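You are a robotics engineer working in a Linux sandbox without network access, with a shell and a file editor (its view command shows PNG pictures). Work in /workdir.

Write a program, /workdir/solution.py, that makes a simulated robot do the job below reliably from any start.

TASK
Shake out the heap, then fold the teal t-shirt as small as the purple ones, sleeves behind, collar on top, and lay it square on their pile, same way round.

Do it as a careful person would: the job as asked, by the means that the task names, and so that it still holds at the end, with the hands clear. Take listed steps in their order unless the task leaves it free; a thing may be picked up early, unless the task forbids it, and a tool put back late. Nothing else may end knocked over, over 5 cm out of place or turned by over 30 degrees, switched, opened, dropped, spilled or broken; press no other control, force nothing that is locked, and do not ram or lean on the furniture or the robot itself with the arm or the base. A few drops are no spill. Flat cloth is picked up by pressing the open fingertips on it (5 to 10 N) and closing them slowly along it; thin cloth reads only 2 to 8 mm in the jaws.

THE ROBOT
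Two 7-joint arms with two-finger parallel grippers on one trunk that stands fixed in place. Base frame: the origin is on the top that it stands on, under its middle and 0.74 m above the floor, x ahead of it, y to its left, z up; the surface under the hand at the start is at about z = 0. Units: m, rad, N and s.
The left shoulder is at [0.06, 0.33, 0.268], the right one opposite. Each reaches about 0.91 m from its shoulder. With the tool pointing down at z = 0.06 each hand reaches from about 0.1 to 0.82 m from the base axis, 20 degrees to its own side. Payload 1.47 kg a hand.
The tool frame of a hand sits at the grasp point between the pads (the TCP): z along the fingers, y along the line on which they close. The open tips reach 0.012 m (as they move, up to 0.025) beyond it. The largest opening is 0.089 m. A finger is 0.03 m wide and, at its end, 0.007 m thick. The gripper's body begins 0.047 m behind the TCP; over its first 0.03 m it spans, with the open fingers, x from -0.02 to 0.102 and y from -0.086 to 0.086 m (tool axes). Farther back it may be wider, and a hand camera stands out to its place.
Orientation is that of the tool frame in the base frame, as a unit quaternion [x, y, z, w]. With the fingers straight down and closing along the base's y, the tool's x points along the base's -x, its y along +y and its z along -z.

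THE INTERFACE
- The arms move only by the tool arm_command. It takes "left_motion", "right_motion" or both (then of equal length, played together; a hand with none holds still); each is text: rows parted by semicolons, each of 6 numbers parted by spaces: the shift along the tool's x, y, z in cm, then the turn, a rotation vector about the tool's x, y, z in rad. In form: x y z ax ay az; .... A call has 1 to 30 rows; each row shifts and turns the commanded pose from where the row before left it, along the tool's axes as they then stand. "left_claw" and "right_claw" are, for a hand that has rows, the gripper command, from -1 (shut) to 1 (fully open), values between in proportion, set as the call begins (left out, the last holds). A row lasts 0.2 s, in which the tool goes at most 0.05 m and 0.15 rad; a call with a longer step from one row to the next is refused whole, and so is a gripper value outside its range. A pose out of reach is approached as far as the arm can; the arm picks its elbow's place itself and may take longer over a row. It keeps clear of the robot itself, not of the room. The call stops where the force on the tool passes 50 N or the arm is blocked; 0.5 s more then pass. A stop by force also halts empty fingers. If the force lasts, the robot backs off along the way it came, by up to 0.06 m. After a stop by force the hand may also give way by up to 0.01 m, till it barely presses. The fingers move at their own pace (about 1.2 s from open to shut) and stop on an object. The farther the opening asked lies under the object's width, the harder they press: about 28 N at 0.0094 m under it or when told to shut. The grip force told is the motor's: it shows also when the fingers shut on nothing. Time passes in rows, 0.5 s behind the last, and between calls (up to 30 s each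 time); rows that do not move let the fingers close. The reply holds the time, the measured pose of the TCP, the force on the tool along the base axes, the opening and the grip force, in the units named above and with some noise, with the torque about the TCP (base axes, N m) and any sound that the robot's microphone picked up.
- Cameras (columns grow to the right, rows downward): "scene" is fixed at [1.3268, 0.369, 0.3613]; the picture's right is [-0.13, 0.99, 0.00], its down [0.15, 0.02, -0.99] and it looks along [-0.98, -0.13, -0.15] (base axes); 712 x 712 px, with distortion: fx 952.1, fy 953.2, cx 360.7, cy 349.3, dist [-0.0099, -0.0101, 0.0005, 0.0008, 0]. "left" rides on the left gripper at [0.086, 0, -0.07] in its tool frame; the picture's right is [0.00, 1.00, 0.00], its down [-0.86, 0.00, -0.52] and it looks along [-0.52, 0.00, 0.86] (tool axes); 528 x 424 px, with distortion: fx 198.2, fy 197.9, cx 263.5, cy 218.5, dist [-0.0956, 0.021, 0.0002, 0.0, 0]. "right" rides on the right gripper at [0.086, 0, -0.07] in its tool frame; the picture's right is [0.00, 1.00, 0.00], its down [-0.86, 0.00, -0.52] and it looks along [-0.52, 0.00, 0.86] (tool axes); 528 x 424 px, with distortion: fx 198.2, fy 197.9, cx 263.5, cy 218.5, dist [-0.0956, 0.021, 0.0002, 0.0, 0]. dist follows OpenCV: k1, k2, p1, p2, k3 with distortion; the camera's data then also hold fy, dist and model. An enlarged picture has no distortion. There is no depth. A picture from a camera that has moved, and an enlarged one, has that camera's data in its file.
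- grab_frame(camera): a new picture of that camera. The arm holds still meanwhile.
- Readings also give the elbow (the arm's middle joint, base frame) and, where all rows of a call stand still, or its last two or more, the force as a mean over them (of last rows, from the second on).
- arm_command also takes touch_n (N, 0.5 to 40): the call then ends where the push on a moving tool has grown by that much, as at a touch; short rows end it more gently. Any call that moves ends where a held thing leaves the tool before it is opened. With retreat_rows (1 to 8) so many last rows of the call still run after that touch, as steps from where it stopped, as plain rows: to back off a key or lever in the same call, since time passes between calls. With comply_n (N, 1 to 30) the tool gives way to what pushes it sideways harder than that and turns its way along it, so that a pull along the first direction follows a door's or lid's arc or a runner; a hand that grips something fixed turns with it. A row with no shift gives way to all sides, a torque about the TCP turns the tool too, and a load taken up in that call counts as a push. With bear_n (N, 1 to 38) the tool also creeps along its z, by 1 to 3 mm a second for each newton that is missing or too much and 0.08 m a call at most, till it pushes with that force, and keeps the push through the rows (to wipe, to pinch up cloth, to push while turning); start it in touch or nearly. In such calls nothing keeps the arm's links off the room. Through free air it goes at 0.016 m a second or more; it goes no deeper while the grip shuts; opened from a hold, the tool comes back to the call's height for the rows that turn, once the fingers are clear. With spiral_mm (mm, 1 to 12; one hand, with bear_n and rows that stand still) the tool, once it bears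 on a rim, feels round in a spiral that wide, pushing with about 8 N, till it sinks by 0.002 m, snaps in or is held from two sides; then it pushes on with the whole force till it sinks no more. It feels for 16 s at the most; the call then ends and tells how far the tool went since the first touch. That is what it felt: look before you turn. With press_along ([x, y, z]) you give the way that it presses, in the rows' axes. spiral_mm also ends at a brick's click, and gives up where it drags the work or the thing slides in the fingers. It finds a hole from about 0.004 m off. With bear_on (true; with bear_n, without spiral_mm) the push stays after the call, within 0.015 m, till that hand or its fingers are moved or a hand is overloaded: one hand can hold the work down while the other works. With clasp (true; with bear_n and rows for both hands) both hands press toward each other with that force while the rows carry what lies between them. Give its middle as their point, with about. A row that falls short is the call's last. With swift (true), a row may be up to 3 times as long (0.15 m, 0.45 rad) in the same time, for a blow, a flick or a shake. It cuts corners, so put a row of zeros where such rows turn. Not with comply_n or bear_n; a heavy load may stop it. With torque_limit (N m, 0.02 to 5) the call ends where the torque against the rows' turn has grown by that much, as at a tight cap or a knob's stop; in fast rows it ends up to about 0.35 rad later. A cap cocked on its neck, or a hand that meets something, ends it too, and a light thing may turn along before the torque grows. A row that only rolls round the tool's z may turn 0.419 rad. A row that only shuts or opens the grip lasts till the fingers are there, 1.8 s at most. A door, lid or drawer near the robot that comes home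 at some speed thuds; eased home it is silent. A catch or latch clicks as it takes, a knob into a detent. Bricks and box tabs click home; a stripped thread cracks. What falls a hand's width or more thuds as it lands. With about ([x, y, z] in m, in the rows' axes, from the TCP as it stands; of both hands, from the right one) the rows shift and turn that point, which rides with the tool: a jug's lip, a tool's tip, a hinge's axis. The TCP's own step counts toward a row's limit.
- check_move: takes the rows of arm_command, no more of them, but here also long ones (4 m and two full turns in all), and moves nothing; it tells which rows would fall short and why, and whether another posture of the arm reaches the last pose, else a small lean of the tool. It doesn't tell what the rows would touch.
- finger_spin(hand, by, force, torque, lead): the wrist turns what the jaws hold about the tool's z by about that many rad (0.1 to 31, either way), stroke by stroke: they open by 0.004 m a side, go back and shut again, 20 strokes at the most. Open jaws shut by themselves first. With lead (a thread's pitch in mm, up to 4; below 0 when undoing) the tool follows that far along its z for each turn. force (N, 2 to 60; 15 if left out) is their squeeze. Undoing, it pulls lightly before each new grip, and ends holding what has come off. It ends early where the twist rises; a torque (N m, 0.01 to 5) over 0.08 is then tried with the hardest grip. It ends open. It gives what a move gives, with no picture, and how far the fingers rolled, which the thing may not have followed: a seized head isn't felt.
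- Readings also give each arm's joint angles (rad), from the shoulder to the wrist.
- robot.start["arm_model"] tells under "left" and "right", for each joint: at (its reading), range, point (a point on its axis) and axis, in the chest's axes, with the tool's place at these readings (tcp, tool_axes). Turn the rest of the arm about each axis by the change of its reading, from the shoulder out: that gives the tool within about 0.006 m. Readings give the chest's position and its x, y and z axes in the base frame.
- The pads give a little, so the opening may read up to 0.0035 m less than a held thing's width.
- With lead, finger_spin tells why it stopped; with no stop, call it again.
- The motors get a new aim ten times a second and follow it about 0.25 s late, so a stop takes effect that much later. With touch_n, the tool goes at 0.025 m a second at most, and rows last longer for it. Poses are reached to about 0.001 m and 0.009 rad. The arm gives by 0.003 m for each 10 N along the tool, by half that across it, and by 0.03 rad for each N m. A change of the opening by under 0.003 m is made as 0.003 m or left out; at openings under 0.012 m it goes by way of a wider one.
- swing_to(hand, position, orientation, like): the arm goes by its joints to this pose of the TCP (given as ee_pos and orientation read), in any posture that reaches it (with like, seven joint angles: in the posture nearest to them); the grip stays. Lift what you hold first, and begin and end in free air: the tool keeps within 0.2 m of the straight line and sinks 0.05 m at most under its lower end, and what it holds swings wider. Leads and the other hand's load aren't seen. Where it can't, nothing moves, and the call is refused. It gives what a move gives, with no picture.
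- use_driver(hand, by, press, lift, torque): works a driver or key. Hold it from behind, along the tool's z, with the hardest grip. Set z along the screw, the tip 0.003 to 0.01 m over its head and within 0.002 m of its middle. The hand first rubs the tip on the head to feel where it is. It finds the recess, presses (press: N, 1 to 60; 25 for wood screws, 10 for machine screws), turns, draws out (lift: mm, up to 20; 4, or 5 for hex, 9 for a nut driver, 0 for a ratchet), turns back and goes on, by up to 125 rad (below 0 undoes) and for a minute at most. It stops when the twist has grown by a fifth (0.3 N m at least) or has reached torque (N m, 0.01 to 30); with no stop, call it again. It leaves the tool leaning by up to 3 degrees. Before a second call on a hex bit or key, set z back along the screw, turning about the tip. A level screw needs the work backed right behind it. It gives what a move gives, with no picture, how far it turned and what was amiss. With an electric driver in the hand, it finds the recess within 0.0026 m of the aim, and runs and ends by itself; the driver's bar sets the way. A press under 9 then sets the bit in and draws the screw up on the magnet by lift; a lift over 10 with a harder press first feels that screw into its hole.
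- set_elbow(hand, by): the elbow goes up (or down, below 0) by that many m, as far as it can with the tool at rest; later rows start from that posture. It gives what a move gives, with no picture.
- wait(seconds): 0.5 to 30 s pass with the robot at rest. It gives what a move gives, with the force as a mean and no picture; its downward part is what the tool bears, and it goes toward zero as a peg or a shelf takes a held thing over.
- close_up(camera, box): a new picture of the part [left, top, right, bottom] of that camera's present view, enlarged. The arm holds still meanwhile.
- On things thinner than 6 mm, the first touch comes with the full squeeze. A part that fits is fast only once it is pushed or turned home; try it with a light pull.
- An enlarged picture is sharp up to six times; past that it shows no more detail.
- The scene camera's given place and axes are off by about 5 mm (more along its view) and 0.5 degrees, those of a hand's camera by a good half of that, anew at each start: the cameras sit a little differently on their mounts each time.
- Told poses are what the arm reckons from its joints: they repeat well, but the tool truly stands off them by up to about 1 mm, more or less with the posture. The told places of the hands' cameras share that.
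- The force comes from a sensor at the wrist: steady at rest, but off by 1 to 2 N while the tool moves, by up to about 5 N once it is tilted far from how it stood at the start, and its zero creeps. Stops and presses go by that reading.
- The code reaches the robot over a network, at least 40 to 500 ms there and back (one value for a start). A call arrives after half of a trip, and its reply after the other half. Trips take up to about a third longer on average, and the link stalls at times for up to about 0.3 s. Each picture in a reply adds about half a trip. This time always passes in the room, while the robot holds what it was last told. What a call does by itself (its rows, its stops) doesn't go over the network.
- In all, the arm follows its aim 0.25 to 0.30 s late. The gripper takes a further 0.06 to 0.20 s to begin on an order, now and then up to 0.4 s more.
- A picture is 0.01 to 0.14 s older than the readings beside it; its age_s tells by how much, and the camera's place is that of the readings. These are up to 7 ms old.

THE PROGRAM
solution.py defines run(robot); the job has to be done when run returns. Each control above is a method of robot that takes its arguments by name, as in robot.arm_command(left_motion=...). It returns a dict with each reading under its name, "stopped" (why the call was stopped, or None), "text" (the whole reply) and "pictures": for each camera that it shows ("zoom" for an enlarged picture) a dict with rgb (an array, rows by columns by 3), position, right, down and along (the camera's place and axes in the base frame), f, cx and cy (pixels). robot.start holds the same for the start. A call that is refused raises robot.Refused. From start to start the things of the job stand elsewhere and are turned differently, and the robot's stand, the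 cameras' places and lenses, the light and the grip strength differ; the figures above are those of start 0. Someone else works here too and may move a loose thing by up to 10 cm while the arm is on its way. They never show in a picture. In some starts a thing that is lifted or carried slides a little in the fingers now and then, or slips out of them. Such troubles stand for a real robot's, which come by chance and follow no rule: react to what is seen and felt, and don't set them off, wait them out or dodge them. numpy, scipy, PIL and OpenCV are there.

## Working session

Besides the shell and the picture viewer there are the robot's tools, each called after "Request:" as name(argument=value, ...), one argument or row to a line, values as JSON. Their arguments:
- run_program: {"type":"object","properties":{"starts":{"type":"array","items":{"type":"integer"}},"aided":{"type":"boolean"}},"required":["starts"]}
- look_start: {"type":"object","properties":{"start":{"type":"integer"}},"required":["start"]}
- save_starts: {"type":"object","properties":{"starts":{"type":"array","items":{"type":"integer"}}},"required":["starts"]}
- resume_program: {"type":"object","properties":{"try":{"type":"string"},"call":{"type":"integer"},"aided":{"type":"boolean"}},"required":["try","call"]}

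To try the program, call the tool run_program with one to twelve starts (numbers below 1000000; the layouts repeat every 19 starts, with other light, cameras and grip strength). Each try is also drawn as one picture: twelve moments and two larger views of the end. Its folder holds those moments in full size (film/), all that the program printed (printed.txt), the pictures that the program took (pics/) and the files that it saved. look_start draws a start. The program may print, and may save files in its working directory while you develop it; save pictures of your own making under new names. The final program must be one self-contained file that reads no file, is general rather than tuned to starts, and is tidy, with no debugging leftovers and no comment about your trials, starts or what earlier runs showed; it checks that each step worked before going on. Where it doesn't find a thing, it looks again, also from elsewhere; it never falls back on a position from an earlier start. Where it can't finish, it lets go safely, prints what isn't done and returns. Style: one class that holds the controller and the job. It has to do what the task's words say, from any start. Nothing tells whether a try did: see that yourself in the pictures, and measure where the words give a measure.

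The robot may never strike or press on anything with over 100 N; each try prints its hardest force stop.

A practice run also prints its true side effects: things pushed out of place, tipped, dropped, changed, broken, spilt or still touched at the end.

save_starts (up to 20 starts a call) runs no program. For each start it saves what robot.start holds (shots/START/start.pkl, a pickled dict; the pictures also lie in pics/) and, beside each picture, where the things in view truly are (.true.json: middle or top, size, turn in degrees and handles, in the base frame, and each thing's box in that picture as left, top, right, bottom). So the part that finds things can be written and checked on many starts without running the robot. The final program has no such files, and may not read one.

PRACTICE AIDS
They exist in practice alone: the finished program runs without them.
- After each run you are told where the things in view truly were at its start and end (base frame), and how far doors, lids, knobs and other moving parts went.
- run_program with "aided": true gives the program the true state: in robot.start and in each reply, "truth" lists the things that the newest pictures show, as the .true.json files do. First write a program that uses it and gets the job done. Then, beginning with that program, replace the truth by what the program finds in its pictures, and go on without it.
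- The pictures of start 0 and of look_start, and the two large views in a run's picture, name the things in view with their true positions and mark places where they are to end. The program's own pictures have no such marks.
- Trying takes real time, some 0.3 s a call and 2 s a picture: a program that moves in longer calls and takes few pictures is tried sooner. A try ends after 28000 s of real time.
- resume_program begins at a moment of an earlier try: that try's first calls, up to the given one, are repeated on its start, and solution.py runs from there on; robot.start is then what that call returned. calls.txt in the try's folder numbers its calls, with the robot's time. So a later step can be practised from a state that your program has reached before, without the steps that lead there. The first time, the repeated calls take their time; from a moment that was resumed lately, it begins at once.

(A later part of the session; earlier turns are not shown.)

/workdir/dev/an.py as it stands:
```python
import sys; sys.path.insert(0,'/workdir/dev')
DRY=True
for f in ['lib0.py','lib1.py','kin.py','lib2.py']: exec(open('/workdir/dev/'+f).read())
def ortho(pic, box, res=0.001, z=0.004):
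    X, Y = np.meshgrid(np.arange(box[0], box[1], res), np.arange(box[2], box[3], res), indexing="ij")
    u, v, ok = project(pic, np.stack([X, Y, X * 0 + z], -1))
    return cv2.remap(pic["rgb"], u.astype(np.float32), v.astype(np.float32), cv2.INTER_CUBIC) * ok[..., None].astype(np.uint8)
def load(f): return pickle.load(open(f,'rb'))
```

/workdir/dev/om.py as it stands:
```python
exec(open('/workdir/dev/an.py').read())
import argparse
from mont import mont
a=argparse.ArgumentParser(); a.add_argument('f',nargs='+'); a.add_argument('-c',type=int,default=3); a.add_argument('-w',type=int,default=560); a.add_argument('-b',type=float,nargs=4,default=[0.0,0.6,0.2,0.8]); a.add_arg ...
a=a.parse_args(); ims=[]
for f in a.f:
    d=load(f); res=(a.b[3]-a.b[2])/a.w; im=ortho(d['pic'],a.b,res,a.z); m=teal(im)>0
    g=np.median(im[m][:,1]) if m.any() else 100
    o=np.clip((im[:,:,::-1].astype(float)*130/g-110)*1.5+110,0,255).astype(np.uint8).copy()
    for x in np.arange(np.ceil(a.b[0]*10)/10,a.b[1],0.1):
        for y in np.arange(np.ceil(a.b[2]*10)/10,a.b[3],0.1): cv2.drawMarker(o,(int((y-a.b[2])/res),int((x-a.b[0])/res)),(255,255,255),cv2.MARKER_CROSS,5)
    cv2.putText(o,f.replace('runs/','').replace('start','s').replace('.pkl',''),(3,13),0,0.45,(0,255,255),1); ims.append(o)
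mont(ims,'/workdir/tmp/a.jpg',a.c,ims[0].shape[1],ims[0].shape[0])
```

Request:
run_program(
  starts=[0,1,2,3,4,5,6,8,9,10,11,12],
  aided=true,
)

```text
start 0: the program ran to its end; ended at 331 s after 171 calls; force stops 0; side effects: none; picture: runs/018_start0/film.png
truly, at the start (base frame, m): teal painting t-shirt middle [0.326, 0.416, 0.032], its own corners (two of the hem, then the upper outer ends) [[0.259, 0.417, 0.002], [0.313, 0.42, 0.001], [0.369, 0.322, 0.001], [0.268, 0.497, 0.001]], the middle of its top edge [0.421, 0.394, 0.002], 21% lying open; folded purple t-shirt middle [0.32, 0.047, 0.04], turned 95.0 degrees; folded purple t-shirt middle [0.308, 0.04, 0.019], turned 92.0 degrees; t-shirt board middle [0.315, 0.042, 0.005], turned 93.0 degrees
truly, at the end (base frame, m): teal painting t-shirt middle [0.374, 0.565, 0.014], its own corners (two of the hem, then the upper outer ends) [[0.368, 0.576, 0.002], [0.383, 0.671, 0.002], [0.437, 0.628, 0.003], [0.348, 0.308, 0.018]], the middle of its top edge [0.346, 0.568, 0.011], 40% lying open; folded purple t-shirt middle [0.32, 0.047, 0.04], turned 95.0 degrees; folded purple t-shirt middle [0.308, 0.04, 0.019], turned 92.0 degrees; t-shirt board middle [0.315, 0.042, 0.005], turned 93.0 degrees

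start 1: the program ran to its end; ended at 243 s after 123 calls; force stops 0; side effects: none; picture: runs/018_start1/film.png
truly, at the start (base frame, m): teal painting t-shirt middle [0.329, 0.399, 0.032], its own corners (two of the hem, then the upper outer ends) [[0.314, 0.361, 0.001], [0.312, 0.413, 0.001], [0.32, 0.515, 0.003], [0.391, 0.36, 0.001]], the middle of its top edge [0.326, 0.434, 0.05], 19% lying open; folded purple t-shirt middle [0.316, -0.002, 0.04], turned 99.0 degrees; folded purple t-shirt middle [0.304, -0.013, 0.019], turned 97.0 degrees; t-shirt board middle [0.311, -0.007, 0.005], turned 98.0 degrees
truly, at the end (base frame, m): teal painting t-shirt middle [0.333, 0.537, 0.006], its own corners (two of the hem, then the upper outer ends) [[0.576, 0.429, 0.003], [0.498, 0.74, 0.01], [0.168, 0.741, 0.01], [0.288, 0.286, 0.022]], the middle of its top edge [0.298, 0.534, 0.002], 78% lying open; folded purple t-shirt middle [0.316, -0.002, 0.04], turned 99.0 degrees; folded purple t-shirt middle [0.304, -0.013, 0.019], turned 97.0 degrees; t-shirt board middle [0.311, -0.007, 0.005], turned 98.0 degrees

start 2: the program ran to its end; ended at 402 s after 208 calls; force stops 0; side effects: none; picture: runs/018_start2/film.png
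truly, at the start (base frame, m): teal painting t-shirt middle [0.324, 0.404, 0.032], its own corners (two of the hem, then the upper outer ends) [[0.391, 0.403, 0.002], [0.337, 0.4, 0.001], [0.282, 0.498, 0.001], [0.382, 0.323, 0.001]], the middle of its top edge [0.229, 0.426, 0.002], 20% lying open; folded purple t-shirt middle [0.353, 0.086, 0.04], turned 100.0 degrees; folded purple t-shirt middle [0.342, 0.074, 0.019], turned 97.0 degrees; t-shirt board middle [0.349, 0.081, 0.005], turned 99.0 degrees
truly, at the end (base frame, m): teal painting t-shirt middle [0.393, 0.55, 0.017], its own corners (two of the hem, then the upper outer ends) [[0.331, 0.465, 0.002], [0.34, 0.319, 0.002], [0.403, 0.508, 0.001], [0.44, 0.763, 0.001]], the middle of its top edge [0.37, 0.63, 0.001], 38% lying open; folded purple t-shirt middle [0.353, 0.086, 0.04], turned 100.0 degrees; folded purple t-shirt middle [0.342, 0.074, 0.019], turned 97.0 degrees; t-shirt board middle [0.349, 0.081, 0.005], turned 99.0 degrees

start 3: the program ran to its end; ended at 330 s after 145 calls; force stops 0; side effects: none; picture: runs/018_start3/film.png
truly, at the start (base frame, m): teal painting t-shirt middle [0.324, 0.404, 0.032], its own corners (two of the hem, then the upper outer ends) [[0.391, 0.403, 0.002], [0.337, 0.4, 0.001], [0.281, 0.498, 0.001], [0.382, 0.323, 0.001]], the middle of its top edge [0.229, 0.426, 0.002], 20% lying open; folded purple t-shirt middle [0.305, 0.047, 0.04], turned 87.0 degrees; folded purple t-shirt middle [0.295, 0.046, 0.019], turned 85.0 degrees; t-shirt board middle [0.299, 0.042, 0.005], turned 86.0 degrees
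truly, at the end (base frame, m): teal painting t-shirt middle [0.28, 0.545, 0.011], its own corners (two of the hem, then the upper outer ends) [[0.343, 0.386, 0.002], [0.337, 0.393, 0.002], [0.34, 0.629, 0.034], [0.395, 0.607, 0.009]], the middle of its top edge [0.251, 0.674, 0.015], 43% lying open; folded purple t-shirt middle [0.305, 0.047, 0.04], turned 87.0 degrees; folded purple t-shirt middle [0.295, 0.046, 0.019], turned 85.0 degrees; t-shirt board middle [0.299, 0.042, 0.005], turned 86.0 degrees

start 4: the program ran to its end; ended at 392 s after 190 calls; force stops 0; side effects: none; picture: runs/018_start4/film.png
truly, at the start (base frame, m): teal painting t-shirt middle [0.329, 0.399, 0.032], its own corners (two of the hem, then the upper outer ends) [[0.314, 0.361, 0.001], [0.312, 0.413, 0.001], [0.32, 0.515, 0.003], [0.391, 0.36, 0.001]], the middle of its top edge [0.326, 0.434, 0.05], 19% lying open; folded purple t-shirt middle [0.342, 0.052, 0.04], turned 110.0 degrees; folded purple t-shirt middle [0.334, 0.043, 0.019], turned 108.0 degrees; t-shirt board middle [0.339, 0.046, 0.005], turned 109.0 degrees
truly, at the end (base frame, m): teal painting t-shirt middle [0.393, 0.357, 0.014], its own corners (two of the hem, then the upper outer ends) [[0.274, 0.426, 0.014], [0.343, 0.443, 0.014], [0.346, 0.376, 0.006], [0.427, 0.374, 0.009]], the middle of its top edge [0.36, 0.394, 0.041], 27% lying open; folded purple t-shirt middle [0.342, 0.052, 0.04], turned 110.0 degrees; folded purple t-shirt middle [0.334, 0.043, 0.019], turned 108.0 degrees; t-shirt board middle [0.339, 0.046, 0.005], turned 109.0 degrees

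start 5: the program ran to its end; ended at 320 s after 140 calls; force stops 0; side effects: none; picture: runs/018_start5/film.png
truly, at the start (base frame, m): teal painting t-shirt middle [0.321, 0.421, 0.032], its own corners (two of the hem, then the upper outer ends) [[0.336, 0.459, 0.001], [0.338, 0.407, 0.001], [0.33, 0.305, 0.003], [0.259, 0.46, 0.001]], the middle of its top edge [0.324, 0.386, 0.05], 20% lying open; folded purple t-shirt middle [0.314, 0.029, 0.04], turned 68.0 degrees; folded purple t-shirt middle [0.305, 0.025, 0.019], turned 65.0 degrees; t-shirt board middle [0.308, 0.026, 0.005], turned 67.0 degrees
truly, at the end (base frame, m): teal painting t-shirt middle [0.258, 0.563, 0.013], its own corners (two of the hem, then the upper outer ends) [[0.367, 0.409, 0.002], [0.314, 0.381, 0.002], [0.221, 0.678, 0.027], [0.352, 0.668, 0.009]], the middle of its top edge [0.191, 0.691, 0.007], 43% lying open; folded purple t-shirt middle [0.314, 0.029, 0.04], turned 68.0 degrees; folded purple t-shirt middle [0.305, 0.025, 0.019], turned 65.0 degrees; t-shirt board middle [0.308, 0.026, 0.005], turned 67.0 degrees

start 6: the program ran to its end; ended at 275 s after 142 calls; force stops 0; side effects: none; picture: runs/018_start6/film.png
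truly, at the start (base frame, m): teal painting t-shirt middle [0.329, 0.399, 0.032], its own corners (two of the hem, then the upper outer ends) [[0.314, 0.361, 0.001], [0.312, 0.413, 0.001], [0.32, 0.515, 0.003], [0.391, 0.36, 0.001]], the middle of its top edge [0.326, 0.434, 0.05], 19% lying open; folded purple t-shirt middle [0.363, 0.068, 0.04], turned 73.0 degrees; folded purple t-shirt middle [0.354, 0.067, 0.019], turned 71.0 degrees; t-shirt board middle [0.357, 0.065, 0.005], turned 72.0 degrees
truly, at the end (base frame, m): teal painting t-shirt middle [0.331, 0.548, 0.005], its own corners (two of the hem, then the upper outer ends) [[0.31, 0.285, 0.023], [0.422, 0.519, 0.002], [0.144, 0.756, 0.005], [0.566, 0.504, 0.006]], the middle of its top edge [0.403, 0.712, 0.002], 71% lying open; folded purple t-shirt middle [0.363, 0.068, 0.04], turned 73.0 degrees; folded purple t-shirt middle [0.354, 0.067, 0.019], turned 71.0 degrees; t-shirt board middle [0.357, 0.065, 0.005], turned 72.0 degrees

start 8: the program ran to its end; ended at 257 s after 123 calls; force stops 0; side effects: none; picture: runs/018_start8/film.png
truly, at the start (base frame, m): teal painting t-shirt middle [0.329, 0.399, 0.032], its own corners (two of the hem, then the upper outer ends) [[0.314, 0.361, 0.001], [0.312, 0.413, 0.001], [0.32, 0.515, 0.003], [0.391, 0.36, 0.001]], the middle of its top edge [0.326, 0.434, 0.05], 19% lying open; folded purple t-shirt middle [0.34, 0.01, 0.04], turned 96.0 degrees; folded purple t-shirt middle [0.329, 0.001, 0.019], turned 94.0 degrees; t-shirt board middle [0.336, 0.005, 0.005], turned 95.0 degrees
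truly, at the end (base frame, m): teal painting t-shirt middle [0.357, 0.535, 0.007], its own corners (two of the hem, then the upper outer ends) [[0.576, 0.46, -0.035], [0.479, 0.757, 0.01], [0.178, 0.705, 0.015], [0.31, 0.284, 0.014]], the middle of its top edge [0.358, 0.532, 0.009], 70% lying open; folded purple t-shirt middle [0.34, 0.01, 0.04], turned 96.0 degrees; folded purple t-shirt middle [0.329, 0.001, 0.019], turned 94.0 degrees; t-shirt board middle [0.336, 0.005, 0.005], turned 95.0 degrees

start 9: the program ran to its end; ended at 336 s after 192 calls; force stops 0; side effects: none; picture: runs/018_start9/film.png
truly, at the start (base frame, m): teal painting t-shirt middle [0.321, 0.421, 0.032], its own corners (two of the hem, then the upper outer ends) [[0.336, 0.459, 0.001], [0.338, 0.407, 0.001], [0.33, 0.305, 0.003], [0.259, 0.46, 0.001]], the middle of its top edge [0.324, 0.386, 0.05], 20% lying open; folded purple t-shirt middle [0.351, 0.041, 0.04], turned 104.0 degrees; folded purple t-shirt middle [0.341, 0.028, 0.019], turned 101.0 degrees; t-shirt board middle [0.347, 0.035, 0.005], turned 102.0 degrees
truly, at the end (base frame, m): teal painting t-shirt middle [0.27, 0.549, 0.005], its own corners (two of the hem, then the upper outer ends) [[0.522, 0.479, 0.01], [0.4, 0.774, 0.006], [0.086, 0.725, 0.017], [0.193, 0.35, 0.007]], the middle of its top edge [0.24, 0.523, 0.006], 76% lying open; folded purple t-shirt middle [0.351, 0.041, 0.04], turned 104.0 degrees; folded purple t-shirt middle [0.341, 0.028, 0.019], turned 101.0 degrees; t-shirt board middle [0.347, 0.035, 0.005], turned 102.0 degrees

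start 10: the program ran to its end; ended at 354 s after 164 calls; force stops 0; side effects: none; picture: runs/018_start10/film.png
truly, at the start (base frame, m): teal painting t-shirt middle [0.326, 0.416, 0.032], its own corners (two of the hem, then the upper outer ends) [[0.259, 0.417, 0.002], [0.313, 0.42, 0.001], [0.369, 0.322, 0.001], [0.268, 0.497, 0.001]], the middle of its top edge [0.421, 0.394, 0.002], 21% lying open; folded purple t-shirt middle [0.291, 0.004, 0.04], turned 63.0 degrees; folded purple t-shirt middle [0.282, 0.0, 0.019], turned 61.0 degrees; t-shirt board middle [0.284, 0.002, 0.005], turned 62.0 degrees
truly, at the end (base frame, m): teal painting t-shirt middle [0.327, 0.536, 0.005], its own corners (two of the hem, then the upper outer ends) [[0.498, 0.399, 0.007], [0.346, 0.275, 0.014], [0.468, 0.603, 0.006], [0.388, 0.741, 0.007]], the middle of its top edge [0.221, 0.702, 0.009], 61% lying open; folded purple t-shirt middle [0.291, 0.004, 0.04], turned 63.0 degrees; folded purple t-shirt middle [0.282, 0.0, 0.019], turned 61.0 degrees; t-shirt board middle [0.284, 0.002, 0.005], turned 62.0 degrees

start 11: the program ran to its end; ended at 343 s after 181 calls; force stops 0; side effects: paint tee on the floor; picture: runs/018_start11/film.png
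truly, at the start (base frame, m): teal painting t-shirt middle [0.329, 0.399, 0.032], its own corners (two of the hem, then the upper outer ends) [[0.314, 0.361, 0.001], [0.312, 0.413, 0.001], [0.32, 0.515, 0.003], [0.391, 0.36, 0.001]], the middle of its top edge [0.326, 0.434, 0.05], 19% lying open; folded purple t-shirt middle [0.329, 0.006, 0.04], turned 97.0 degrees; folded purple t-shirt middle [0.317, -0.003, 0.019], turned 94.0 degrees; t-shirt board middle [0.324, 0.001, 0.005], turned 95.0 degrees
truly, at the end (base frame, m): teal painting t-shirt middle [0.645, 0.299, -0.724], its own corners (two of the hem, then the upper outer ends) [[0.574, 0.325, -0.712], [0.563, 0.444, -0.736], [0.576, 0.274, -0.739], [0.864, 0.158, -0.738]], the middle of its top edge [0.644, 0.231, -0.721], 38% lying open; folded purple t-shirt middle [0.329, 0.006, 0.04], turned 97.0 degrees; folded purple t-shirt middle [0.317, -0.003, 0.019], turned 94.0 degrees; t-shirt board middle [0.324, 0.001, 0.005], turned 95.0 degrees

start 12: the program ran to its end; ended at 346 s after 162 calls; force stops 0; side effects: none; picture: runs/018_start12/film.png
truly, at the start (base frame, m): teal painting t-shirt middle [0.326, 0.416, 0.032], its own corners (two of the hem, then the upper outer ends) [[0.259, 0.417, 0.002], [0.313, 0.42, 0.001], [0.369, 0.322, 0.001], [0.268, 0.497, 0.001]], the middle of its top edge [0.421, 0.394, 0.002], 21% lying open; folded purple t-shirt middle [0.365, 0.034, 0.04], turned 81.0 degrees; folded purple t-shirt middle [0.355, 0.038, 0.019], turned 79.0 degrees; t-shirt board middle [0.359, 0.031, 0.005], turned 80.0 degrees
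truly, at the end (base frame, m): teal painting t-shirt middle [0.359, 0.034, 0.062], its own corners (two of the hem, then the upper outer ends) [[0.234, -0.004, 0.064], [0.264, 0.138, 0.045], [0.343, 0.123, 0.061], [0.322, 0.024, 0.059]], the middle of its top edge [0.267, 0.058, 0.057], 32% lying open; folded purple t-shirt middle [0.365, 0.034, 0.04], turned 81.0 degrees; folded purple t-shirt middle [0.355, 0.038, 0.019], turned 79.0 degrees; t-shirt board middle [0.359, 0.031, 0.005], turned 80.0 degrees
solution.py:395: RuntimeWarning: Mean of empty slice.
  return middle, axis * np.sign(along(self.print_on(plan, self.is_purple).mean() - middle, axis))
  ret = ret.dtype.type(ret / rcount)
```

```bash
cd /workdir; w/lg.sh 018
```

```text
=== 018_start0: t=330.7/1532 elbow -0.15 FLAGS 16 set() | v01#3 DRAG | v02#15 DRAG | v03#27 SPREAD | v04#47 c(-134 0.92) p250 m0.77 sh? SPREAD | v05#62 c(-151 0.91) p0 m0.36 side? sh? SPREAD | v06#77 c(-158 0.95) p0 m0.81 side? SPREAD SMOOTH | v07#93 o(-49 0.84) p82 | v08#103 o(-49 0.84) p75 | v09#113 o(-50 0.80) p92 | v10#123 o(-54 0.70) !the shirt does not lie flat RECOVER | v11#131 DRAG | v12#143 SPREAD | v13#158 c(-156 0.96) p18 m0.38 sh? DRAG | v14#171 p31
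=== 018_start1: t=243.2/1162 elbow -0.10 FLAGS 1 {'low'} | v01#3 DRAG | v02#15 DRAG !stopped in row 16 (left hand): the held thing left the tool; the comma RECOVER | v03#30 DRAG | v04#42 SPREAD | v05#57 DRAG | v06#69 SPREAD | v07#84 c(55 0.87) p0 m0.94 sh? DRAG | v08#96 c(-2 0.86) p0 m0.90 sh? DRAG | v09#108 SPREAD | v10#123 p484
=== 018_start2: t=401.3/1513 elbow -0.06 FLAGS 16 set() | v01#3 DRAG | v02#15 DRAG | v03#27 SPREAD | v04#42 c(53 0.91) p983 m0.52 sh? DRAG | v05#54 SPREAD | v06#69 c(-165 0.92) p1027 m0.55 sh? SPREAD | v07#84 c(-158 0.96) p1111 m0.86 side? SPREAD SMOOTH | v08#100 o(-51 0.86) p0 | v09#110 o(-52 1.00) p0 | v10#120 o(-55 0.98) p0 | v11#130 o(-59 0.98) p0 o(-56 0.86) FOLD_FAR_SIDE | v12#140 | v13#150 o(-53 0.93) FOLD_IN_HALF LAY_ON_PILE | v14#162 | v15#164 p468 | v16#168 REF REF !it found no way there; nothing moved RECOVER | v17#178 DRAG !stopped in row 1 (left hand): the held thing left the tool; the comman RECOVER | v18#191 DRAG | v19#204 | v20#206 p470
=== 018_start3: t=329.2/1418 elbow -0.06 FLAGS 3 {'crease', 'low'} | v01#3 DRAG | v02#15 DRAG | v03#27 SPREAD | v04#42 c(53 0.92) p911 m0.57 sh? DRAG | v05#54 SPREAD | v06#69 c(-165 0.94) p1023 m0.60 sh? SPREAD | v07#84 c(-159 0.96) p1086 m0.89 side? SPREAD SMOOTH | v08#100 o(-55 0.91) p0 | v09#110 o(-57 0.98) p0 o(-53 0.83) FOLD_FAR_SIDE !the first side is folded crooked RECOVER | v10#118 c(-54 0.94) p0 m0.00 sh? DRAG | v11#130 SPREAD | v12#145 p631
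=== 018_start4: t=391.0/1565 elbow -0.10 FLAGS 4 set() | v01#3 DRAG | v02#15 DRAG | v03#27 SPREAD | v04#42 c(134 0.92) p592 m0.00 sh? DRAG | v05#54 SPREAD | v06#69 c(56 0.94) p0 m0.91 side? sh? DRAG | v07#81 SPREAD | v08#96 c(-162 0.96) p0 m0.80 side? sh? SPREAD | v09#111 c(-155 0.96) p120 m0.72 side? SPREAD SMOOTH | v10#127 o(-51 0.91) p0 | v11#137 o(-51 0.98) p0 o(-47 0.83) FOLD_FAR_SIDE | v12#147 | v13#157 o(-45 0.91) FOLD_IN_HALF LAY_ON_PILE | v14#174 p678 | v15#178 REF REF !it found no way there; nothing moved RECOVER | v16#188 p650
=== 018_start5: t=319.7/1468 elbow -0.06 FLAGS 16 set() | v01#3 DRAG | v02#15 DRAG | v03#27 SPREAD | v04#42 c(56 0.93) p0 m0.91 side? sh? DRAG | v05#54 SPREAD | v06#69 c(-162 0.94) p1024 m0.58 sh? SPREAD | v07#89 c(-156 0.94) p1128 m0.59 side? SPREAD SMOOTH | v08#105 o(-57 0.89) p0 o(-50 0.84) FOLD_FAR_SIDE !the first side is folded crooked RECOVER | v09#113 c(-51 0.93) p0 m0.00 sh? DRAG | v10#125 SPREAD | v11#140 p446
=== 018_start6: t=275.0/1331 elbow -0.09 FLAGS 16 set() | v01#3 DRAG | v02#15 DRAG | v03#32 SPREAD | v04#47 c(56 0.89) p0 m0.96 sh? DRAG | v05#59 SPREAD | v06#74 c(-157 0.96) p0 m0.77 sh? SPREAD | v07#89 c(-154 0.95) p0 m0.71 side? SPREAD SMOOTH | v08#105 o(-62 0.86) p0 o(-53 0.76) FOLD_FAR_SIDE !the first side is folded crooked RECOVER | v09#113 c(-53 0.93) p0 m0.00 sh? DRAG | v10#125 SPREAD | v11#140 | v12#142 p394
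=== 018_start8: t=256.3/1142 elbow -0.06 FLAGS 8 set() | v01#3 DRAG | v02#15 DRAG | v03#27 SPREAD | v04#42 c(-81 0.88) p0 m0.00 sh? DRAG | v05#54 SPREAD | v06#69 c(68 0.86) p0 m0.71 sh? DRAG | v07#81 c(87 0.81) SPREAD | v08#96 c(61 0.92) p942 m0.45 sh? DRAG | v09#108 SPREAD | v10#123 p495
=== 018_start9: t=335.4/1471 elbow -0.06 FLAGS 9 {'low', 'crease'} | v01#3 DRAG | v02#15 DRAG | v03#27 SPREAD | v04#42 c(-34 0.91) p0 m0.07 sh? SPREAD | v05#57 c(-158 0.90) p312 m0.10 sh? SPREAD !the fingers did not catch the cloth RECOVER | v06#84 c(-157 0.90) p317 m0.07 sh? SPREAD !the fingers did not catch the cloth RECOVER | v07#111 c(-157 0.90) p324 m0.07 sh? SPREAD !the fingers did not catch the cloth RECOVER | v08#138 c(-157 0.90) p329 m0.08 sh? SPREAD !the fingers did not catch the cloth RECOVER | v09#165 c(-157 0.90) p327 m0.10 sh? SPREAD !the fingers did not catch the cloth RECOVER | v10#192 p67
=== 018_start10: t=353.5/1511 elbow -0.15 FLAGS 16 set() | v01#3 DRAG | v02#15 DRAG | v03#27 SPREAD | v04#42 c(-24 0.89) p351 m0.89 side? sh? DRAG | v05#54 SPREAD | v06#69 c(-161 0.94) p485 m0.64 sh? SPREAD | v07#84 c(-159 0.94) p504 m0.75 side? SPREAD SMOOTH | v08#100 o(-54 0.98) p0 o(-50 0.87) FOLD_FAR_SIDE | v09#110 | v10#120 o(-44 0.88) FOLD_IN_HALF !stopped in row 1 (right hand): the held thing left the tool; the comma RECOVER | v11#135 c(-48 0.85) p0 m0.00 sh? DRAG | v12#147 c(-98 0.81) SPREAD | v13#162 | v14#164 p462
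=== 018_start11: t=342.7/1500 elbow -0.06 FLAGS 16 set() | v01#3 DRAG | v02#15 DRAG | v03#27 SPREAD | v04#42 c(-165 0.94) p288 m0.71 sh? SPREAD | v05#57 c(-158 0.94) p635 m0.65 side? SPREAD SMOOTH | v06#73 o(-55 0.80) p0 | v07#83 o(-56 0.82) p0 o(-51 0.73) FOLD_FAR_SIDE | v08#93 | v09#103 o(-47 0.89) FOLD_IN_HALF LAY_ON_PILE | v10#115 p11 | v11#119 REF REF !it found no way there; nothing moved RECOVER | v12#129 DRAG | v13#141 DRAG | v14#153 SPREAD !stopped in row 8 (left hand): the held thing left the tool; the comman RECOVER | v15#171 RECOVER | v16#179 p6
=== 018_start12: t=345.1/1478 elbow -0.15 FLAGS 12 {'crease'} | v01#3 DRAG | v02#15 DRAG | v03#27 SPREAD | v04#47 c(-10 0.88) p183 m0.90 side? sh? DRAG | v05#59 SPREAD | v06#74 c(-28 0.87) p0 m0.26 sh? SPREAD | v07#89 c(-158 0.91) p635 m0.65 side? SPREAD SMOOTH | v08#105 o(-56 0.80) p0 o(-45 0.74) FOLD_FAR_SIDE | v09#115 | v10#130 o(-45 0.84) FOLD_IN_HALF LAY_ON_PILE | v11#142 p455 | v12#146 | v13#160 | v14#162 p0
```

```bash
cd /workdir; p(){ s=$1; shift; for v in "$@"; do printf "runs/018_start$s/v_%02d.pkl " $v; done; }; python3 dev/om.py $(p 2 7 8 11 12 13 16) $(p 4 9 10 11 12 13 15) $(p 10 7 8 9 10 11) $(p 3 9) $(p 11 5 6 7 8 9 11) $(p 12 7 8 9 10 12) $(p 0 7) -c 6 -w 320 -b 0.02 0.62 0.2 0.82
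```

```text
(no output)
```

View /workdir/tmp/a.jpg

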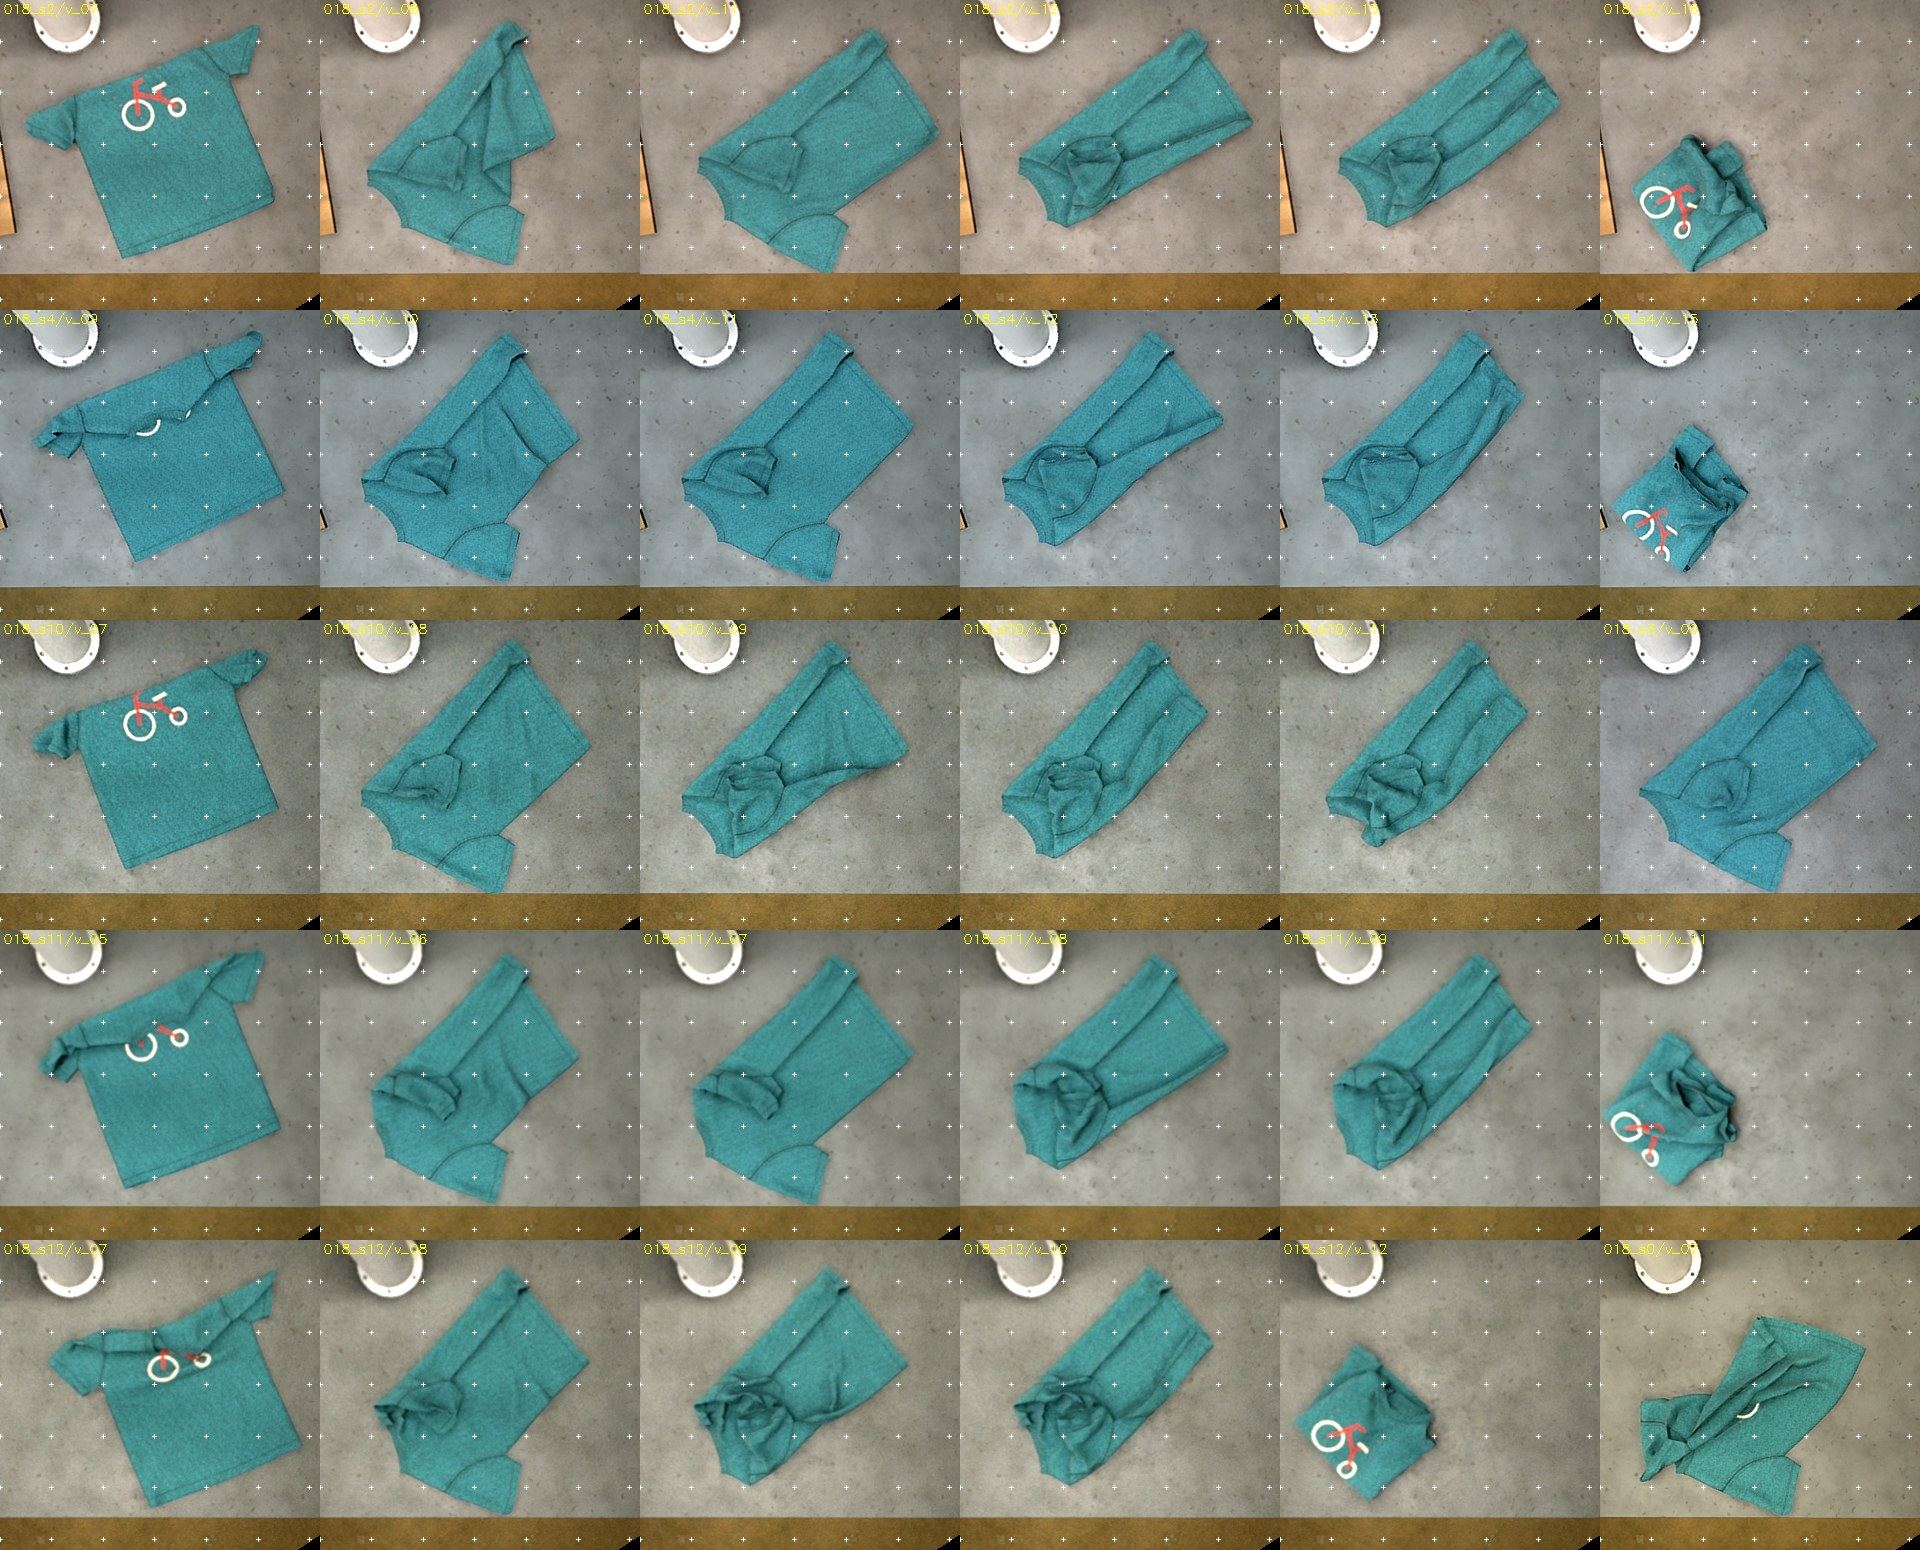

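```bash
cd /workdir; p(){ s=$1; shift; for v in "$@"; do printf "runs/018_start$s/v_%02d.pkl " $v; done; }; python3 dev/om.py $(p 2 16) $(p 4 15) $(p 11 11) $(p 12 12) -c 4 -w 470 -b 0.2 0.56 0.18 0.56 -z 0.015; cp tmp/a.jpg tmp/b.jpg;  python3 dev/om.py $(p 12 11 14) $(p 12 13) $(p 2 15) -c 4 -w 470 -b 0.18 0.54 -0.14 0.24 -z 0.055; python3 -c "
import cv2,numpy as np
a,b=cv2.imread('tmp/b.jpg'),cv2.imread('tmp/a.jpg'); cv2.imwrite('tmp/a.jpg',np.vstack([a,b]))"; grep -A16 '> fold_in_half' runs/018_start2/log.txt | cut -c1-200;  grep -A12 '> fold_in_half' runs/018_start10/log.txt | cut -c1-200 | tail -7; grep -B3 'REFUSED' runs/018_start{2,4}/log.txt -h | cut -c1-200 | head -12
```

```text
> fold_in_half [plan Fit(O=(0.153,0.695) th=-53 n=0 off=1.000 sc=0.933)] 
> pinch [{1:[(0.332,0.321,0.033 y37 l14@37) (-0.598,0.802)] 0:[(0.440,0.443,0.033 y37 l8@-143) (-0.598,0.802)]} 0.044 0.500] 
  #151 t=309.6/1276 swi l p=[0.452 0.452 0.133] F=[ 0.2 -0.6  0. ] w=0.0888 e=[0.12 0.35 0.56] q=[-0.3  0.  -0.   2.3  0.1  1.   0.3]
  #152 t=312.4/1278 swi r p=[0.312 0.305 0.133] F=[ 0.5  0.  -0.2] w=0.0244 e=[ 0.14 -0.12  0.46] q=[ 1.2  0.7  0.   1.4 -0.2  0.8  0.7]
  #153 t=313.9/1282 arm l p=[0.44  0.444 0.033] F=[ 0.  -0.4  0.4] w=0.0436 e=[0.17 0.36 0.54] q=[-0.3  0.2 -0.   2.4  0.1  0.7  0.3]
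  #153 t=313.9/1282 arm r p=[0.333 0.321 0.034] F=[0.7 0.1 0.4] w=0.0436 e=[ 0.16 -0.09  0.41] q=[ 1.2  0.9  0.   1.3 -0.2  0.7  0.7]
  #154 t=315.3/1290 arm l p=[0.439 0.443 0.028] F=[-1.  -0.2  5.4] w=0.0436 e=[0.17 0.37 0.54] q=[-0.3  0.2 -0.   2.4  0.1  0.7  0.3]
  #154 t=315.3/1290 arm r p=[0.335 0.323 0.029] F=[-0.7 -1.1  4.2] w=0.0436 e=[ 0.16 -0.09  0.4 ] q=[ 1.2  0.9  0.   1.3 -0.2  0.7  0.7]
  #155 t=317.2/1305 arm l p=[0.427 0.46  0.029] F=[ 0.3 -1.4  7.9] w=0.0068 e=[0.16 0.37 0.54] q=[-0.3  0.2 -0.   2.4  0.1  0.6  0.2]
  #155 t=317.2/1305 arm r p=[0.324 0.342 0.03 ] F=[ 1.1 -1.9  6.8] w=0.0020 e=[ 0.15 -0.08  0.39] q=[ 1.2  1.   0.   1.2 -0.2  0.8  0.7]
  #156 t=319.8/1323 arm l p=[0.605 0.224 0.105] F=[-0.3 -0.7 -0.2] w=0.0068 e=[0.25 0.32 0.5 ] q=[0.  0.5 0.1 1.7 0.  1.  0.8]
  #156 t=319.8/1323 arm r p=[0.477 0.127 0.104] F=[ 0.7  0.2 -0.3] w=0.0020 e=[ 0.19 -0.2   0.5 ] q=[ 0.8  0.5  0.1  1.8 -0.1  0.7  0.3]
  #157 t=323.2/1345 arm l p=[0.439 0.452 0.046] F=[-0.1 -0.7  1.1] w=0.0068 e=[0.16 0.36 0.55] q=[-0.3  0.2 -0.1  2.4  0.1  0.7  0.2]
  #157 t=323.2/1345 arm r p=[0.309 0.356 0.046] F=[0.3 0.  0.6] w=0.0020 e=[ 0.15 -0.08  0.4 ] q=[ 1.2  0.9  0.1  1.3 -0.3  0.6  0.8]
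  #158 t=324.8/1356 arm l p=[0.439 0.452 0.046] F=[ 0.2 -0.1  0.4] w=0.0248 e=[0.16 0.36 0.55] q=[-0.3  0.2 -0.1  2.4  0.1  0.7  0.2]
  #158 t=324.8/1356 arm r p=[0.309 0.355 0.045] F=[ 0.1 -0.4  0.2] w=0.0252 e=[ 0.15 -0.08  0.4 ] q=[ 1.2  0.9  0.1  1.3 -0.3  0.6  0.8]
  #159 t=326.9/1368 arm l p=[0.426 0.48  0.136] F=[ 0.2 -0.4 -0.1] w=0.0248 e=[0.1  0.35 0.56] q=[-0.3 -0.  -0.1  2.3  0.   1.   0.2]
  #124 t=272.0/1229 arm l p=[0.455 0.423 0.027] F=[0.4 0.6 4.5] w=0.0444 e=[0.18 0.36 0.54] q=[-0.3  0.2  0.   2.4  0.1  0.6  0.5]
  #124 t=272.0/1229 arm r p=[0.369 0.288 0.028] F=[-0.4 -0.8  5.1] w=0.0444 e=[ 0.18 -0.1   0.42] q=[ 1.1  0.9  0.1  1.4 -0.2  0.7  0.4]
  #125 t=273.8/1242 arm l p=[0.441 0.438 0.028] F=[-0.4 -1.2  9.6] w=0.0056 e=[0.17 0.36 0.54] q=[-0.3  0.2  0.   2.4  0.1  0.6  0.4]
  #125 t=273.8/1242 arm r p=[0.353 0.304 0.029] F=[0.  0.  5.8] w=0.0000 e=[ 0.17 -0.1   0.41] q=[ 1.1  0.9  0.   1.4 -0.2  0.7  0.5]
  #126 t=275.5/1253 arm r p=[0.352 0.302 0.068] F=[0.4 0.2 0.5] w=0.0000 e=[ 0.17 -0.1   0.43] q=[ 1.1  0.8  0.   1.4 -0.2  0.8  0.4]
  STOPPED stopped in row 1 (right hand): the held thing left the tool; the commanded pose is now the measured one
! pinch failed: stopped in row 1 (right hand): the held thing left the tool; the commanded pose is now the measured one
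  #168 PIC v_16 left {'own_corners': [[0.343, 0.474, 0.01], [0.434, 0.492, 0.018], [0.391, 0.452, 0.012], [0.407, 0.434, 0.005]], 'neck': [0.367, 0.388, 0.026], 'top_z': 0.053, 'lies_open': 0.29}
> pinch [{1:[(0.317,0.403,0.033 y32 l39@32) (0.535,-0.845)] 0:[(0.419,0.503,0.033 y32 l8@-148) (0.535,-0.845)]} 0.056 0.500] 
  #169 t=340.5/1382 swi l p=[0.431 0.51  0.133] F=[ 0.6 -0.2  0.1] w=0.0888 e=[0.12 0.36 0.56] q=[-0.4  0.  -0.   2.3  0.   1.   0.1]
  REFUSED swing_to it found no way there; nothing moved
  #170 t=341.9/1383 arm r p=[ 0.399 -0.1    0.29 ] F=[0.1 0.1 0.5] w=0.0888 e=[ 0.04 -0.33  0.56] q=[ 0.4 -0.2  0.2  2.1  0.1  1.3 -0. ]
  REFUSED swing_to it found no way there; nothing moved
--
  #178 PIC v_15 left {'own_corners': [[0.274, 0.426, 0.014], [0.343, 0.443, 0.014], [0.346, 0.376, 0.006], [0.427, 0.374, 0.009]], 'neck': [0.36, 0.394, 0.041], 'top_z': 0.059, 'lies_open': 0.27}
> pinch [{1:[(0.259,0.392,0.033 y46 l28@46) (0.723,-0.690)] 0:[(0.370,0.480,0.033 y46 l8@-134) (0.723,-0.690)]} 0.056 0.500] 
  #179 t=375.1/1557 swi l p=[0.38  0.489 0.132] F=[-0.6 -0.3 -1.2] w=0.0888 e=[0.07 0.34 0.56] q=[-0.3 -0.1 -0.2  2.5  0.   0.9  0.3]
  REFUSED swing_to it found no way there; nothing moved
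  #180 t=376.5/1558 arm r p=[ 0.4  -0.1   0.29] F=[-0.4  0.1  0.1] w=0.0888 e=[ 0.04 -0.33  0.57] q=[ 0.4 -0.2  0.2  2.1  0.   1.3 -0. ]
```

View /workdir/tmp/a.jpg

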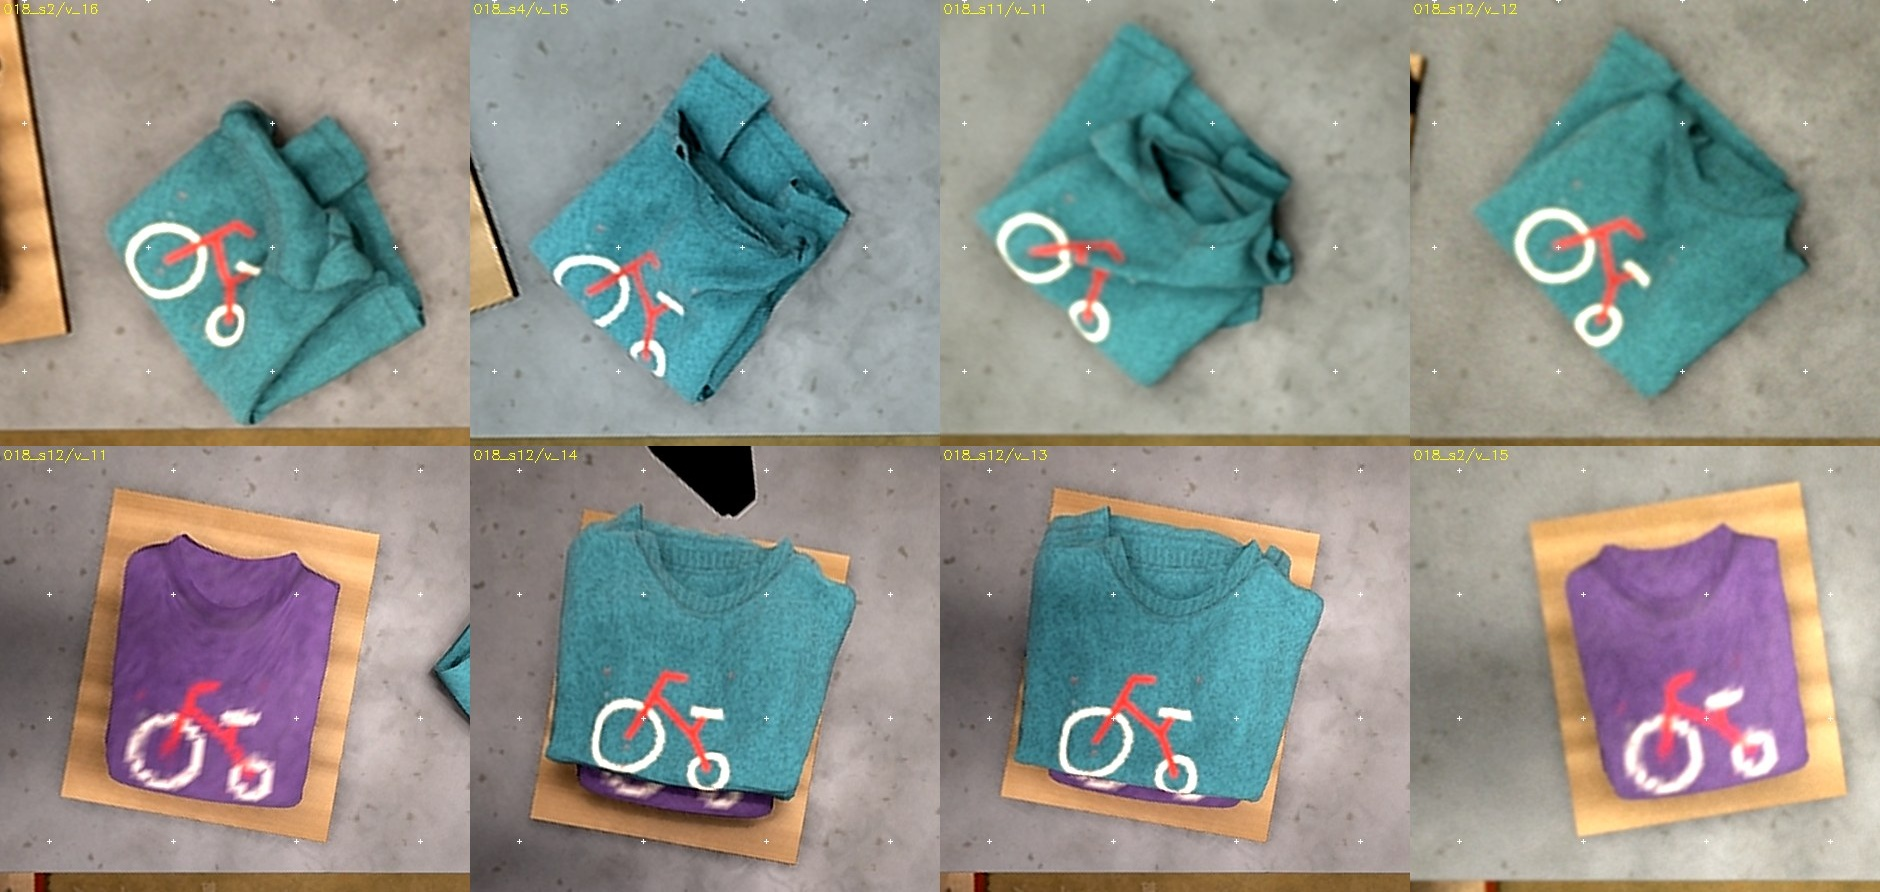

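```bash
cd /workdir; p(){ s=$1; shift; for v in "$@"; do printf "runs/018_start$s/v_%02d.pkl " $v; done; }; python3 dev/om.py $(p 0 4 5 6) $(p 1 5 7 8) $(p 8 3 4 5 6 8) $(p 9 5) $(p 2 3 4) $(p 4 3 4 6) $(p 12 4) $(p 10 4) $(p 5 7 8) $(p 6 7 8) $(p 11 14) -c 6 -w 320 -b 0.02 0.62 0.18 0.86; grep -h -B2 -A0 'e=\[-0.1[3-9]' runs/018_start{0,10}/log.txt | cut -c1-150 | head -8; grep -h -B3 -A5 'STOPPED' runs/018_start{1,11}/log.txt | cut -c1-130 | sed 's/ e=.*//';  grep -m1 -A16 'v_05' runs/018_start9/log.txt | cut -c1-130 | sed 's/ e=.*//' | tail -11
```

```text
> drag [G((0.243,0.497) in-26)] 
> pinch [{0:[(0.243,0.497,0.033 y64 l0@0) (0.898,-0.439)]}] 
  #4 t=9.1/7 swi l p=[0.243 0.496 0.133] F=[-0.1 -0.3  0. ] w=0.0888 e=[-0.15  0.36  0.48] q=[-0.  -0.9 -0.8  2.9 -0.6  1.1  0.9]
--
> drag [G((0.241,0.494) in-23)] 
> pinch [{0:[(0.241,0.494,0.033 y67 l0@0) (0.922,-0.387)]}] 
  #4 t=9.8/9 swi l p=[0.241 0.494 0.132] F=[-0.2  0.2  0. ] w=0.0888 e=[-0.15  0.37  0.47] q=[ 0.  -0.9 -0.8  2.9 -0.7  1.1  1. ]
  #20 t=40.4/177 arm l p=[0.402 0.62  0.556] F=[ 0.  -0.5 -0.8] w=0.0017
  #21 t=42.0/190 arm l p=[0.402 0.621 0.556] F=[ 0.1 -0.8 -0.8] w=0.0017
  #22 t=45.9/222 arm l p=[0.349 0.299 0.039] F=[-0.2 -0.5 -0.1] w=0.0000
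  STOPPED stopped in row 16 (left hand): the held thing left the tool; the commanded pose is now the measured one
! drag failed: stopped in row 16 (left hand): the held thing left the tool; the commanded pose is now the measured one
> recover [] 
  #23 t=47.7/230 arm r p=[ 0.4  -0.1   0.35] F=[ 0.2 -0.1  0. ] w=0.0297
  #24 t=48.5/230 arm r p=[ 0.44  -0.1    0.351] F=[ 0.8  0.4 -0.1] w=0.0297
  #25 t=50.7/232 arm l p=[0.349 0.299 0.04 ] F=[ 0.  -0.1 -0.1] w=0.0300
--
  #161 t=316.4/1439 arm r p=[0.646 0.251 0.111] F=[-0.5  0.6 -1.1] w=0.0036
  #162 t=318.7/1457 arm l p=[0.386 0.794 0.054] F=[-0.5  0.4 -0.1] w=0.0000
  #162 t=318.7/1457 arm r p=[0.474 0.33  0.054] F=[ 0.5  0.4 -1.2] w=0.0036
  STOPPED stopped in row 8 (left hand): the held thing left the tool; the commanded pose is now the measured one
! spread failed: stopped in row 8 (left hand): the held thing left the tool; the commanded pose is now the measured one
> recover [] 
  #163 t=321.0/1470 arm r p=[0.359 0.329 0.099] F=[ 0.   0.2 -1. ] w=0.0036
  #164 t=322.5/1482 arm r p=[0.359 0.33  0.099] F=[-0.6  0.2 -0.7] w=0.0297
  #165 t=323.7/1485 arm r p=[0.4   0.329 0.16 ] F=[-0.6  0.  -0.7] w=0.0297
> pinch [{1:[(0.296,0.349,0.033 y100 l15@100) (0.580,0.815)] 0:[(0.078,0.723,0.033 y48 l0@0) (0.743,-0.669)]}] 
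  #58 t=125.5/617 swi l p=[0.078 0.724 0.133] F=[0.  0.2 0.1] w=0.0888
  #59 t=128.2/619 swi r p=[0.302 0.323 0.133] F=[-0.3  0.8 -0.2] w=0.0244
  #60 t=130.6/628 arm l p=[0.079 0.724 0.033] F=[ 0.  -0.1  0.2] w=0.0364
  #60 t=130.6/628 arm r p=[0.296 0.349 0.033] F=[-0.2  0.8  0.1] w=0.0356
  #61 t=131.9/636 arm l p=[0.079 0.724 0.029] F=[-0.6 -1.5  8.1] w=0.0367
  #61 t=131.9/636 arm r p=[0.296 0.352 0.028] F=[-0.1 -1.8  4.4] w=0.0356
  #62 t=133.6/648 arm l p=[0.091 0.714 0.029] F=[-1.8  0.9  7.3] w=0.0031
  #62 t=133.6/648 arm r p=[0.306 0.356 0.028] F=[-4.4 -0.1  6.5] w=0.0000
  #63 t=134.8/655 arm r p=[0.308 0.354 0.069] F=[-0.4  0.3 -0.1] w=0.0000
  #64 t=135.9/662 arm r p=[0.301 0.356 0.074] F=[ 0.1  0.9 -0.1] w=0.0361
```

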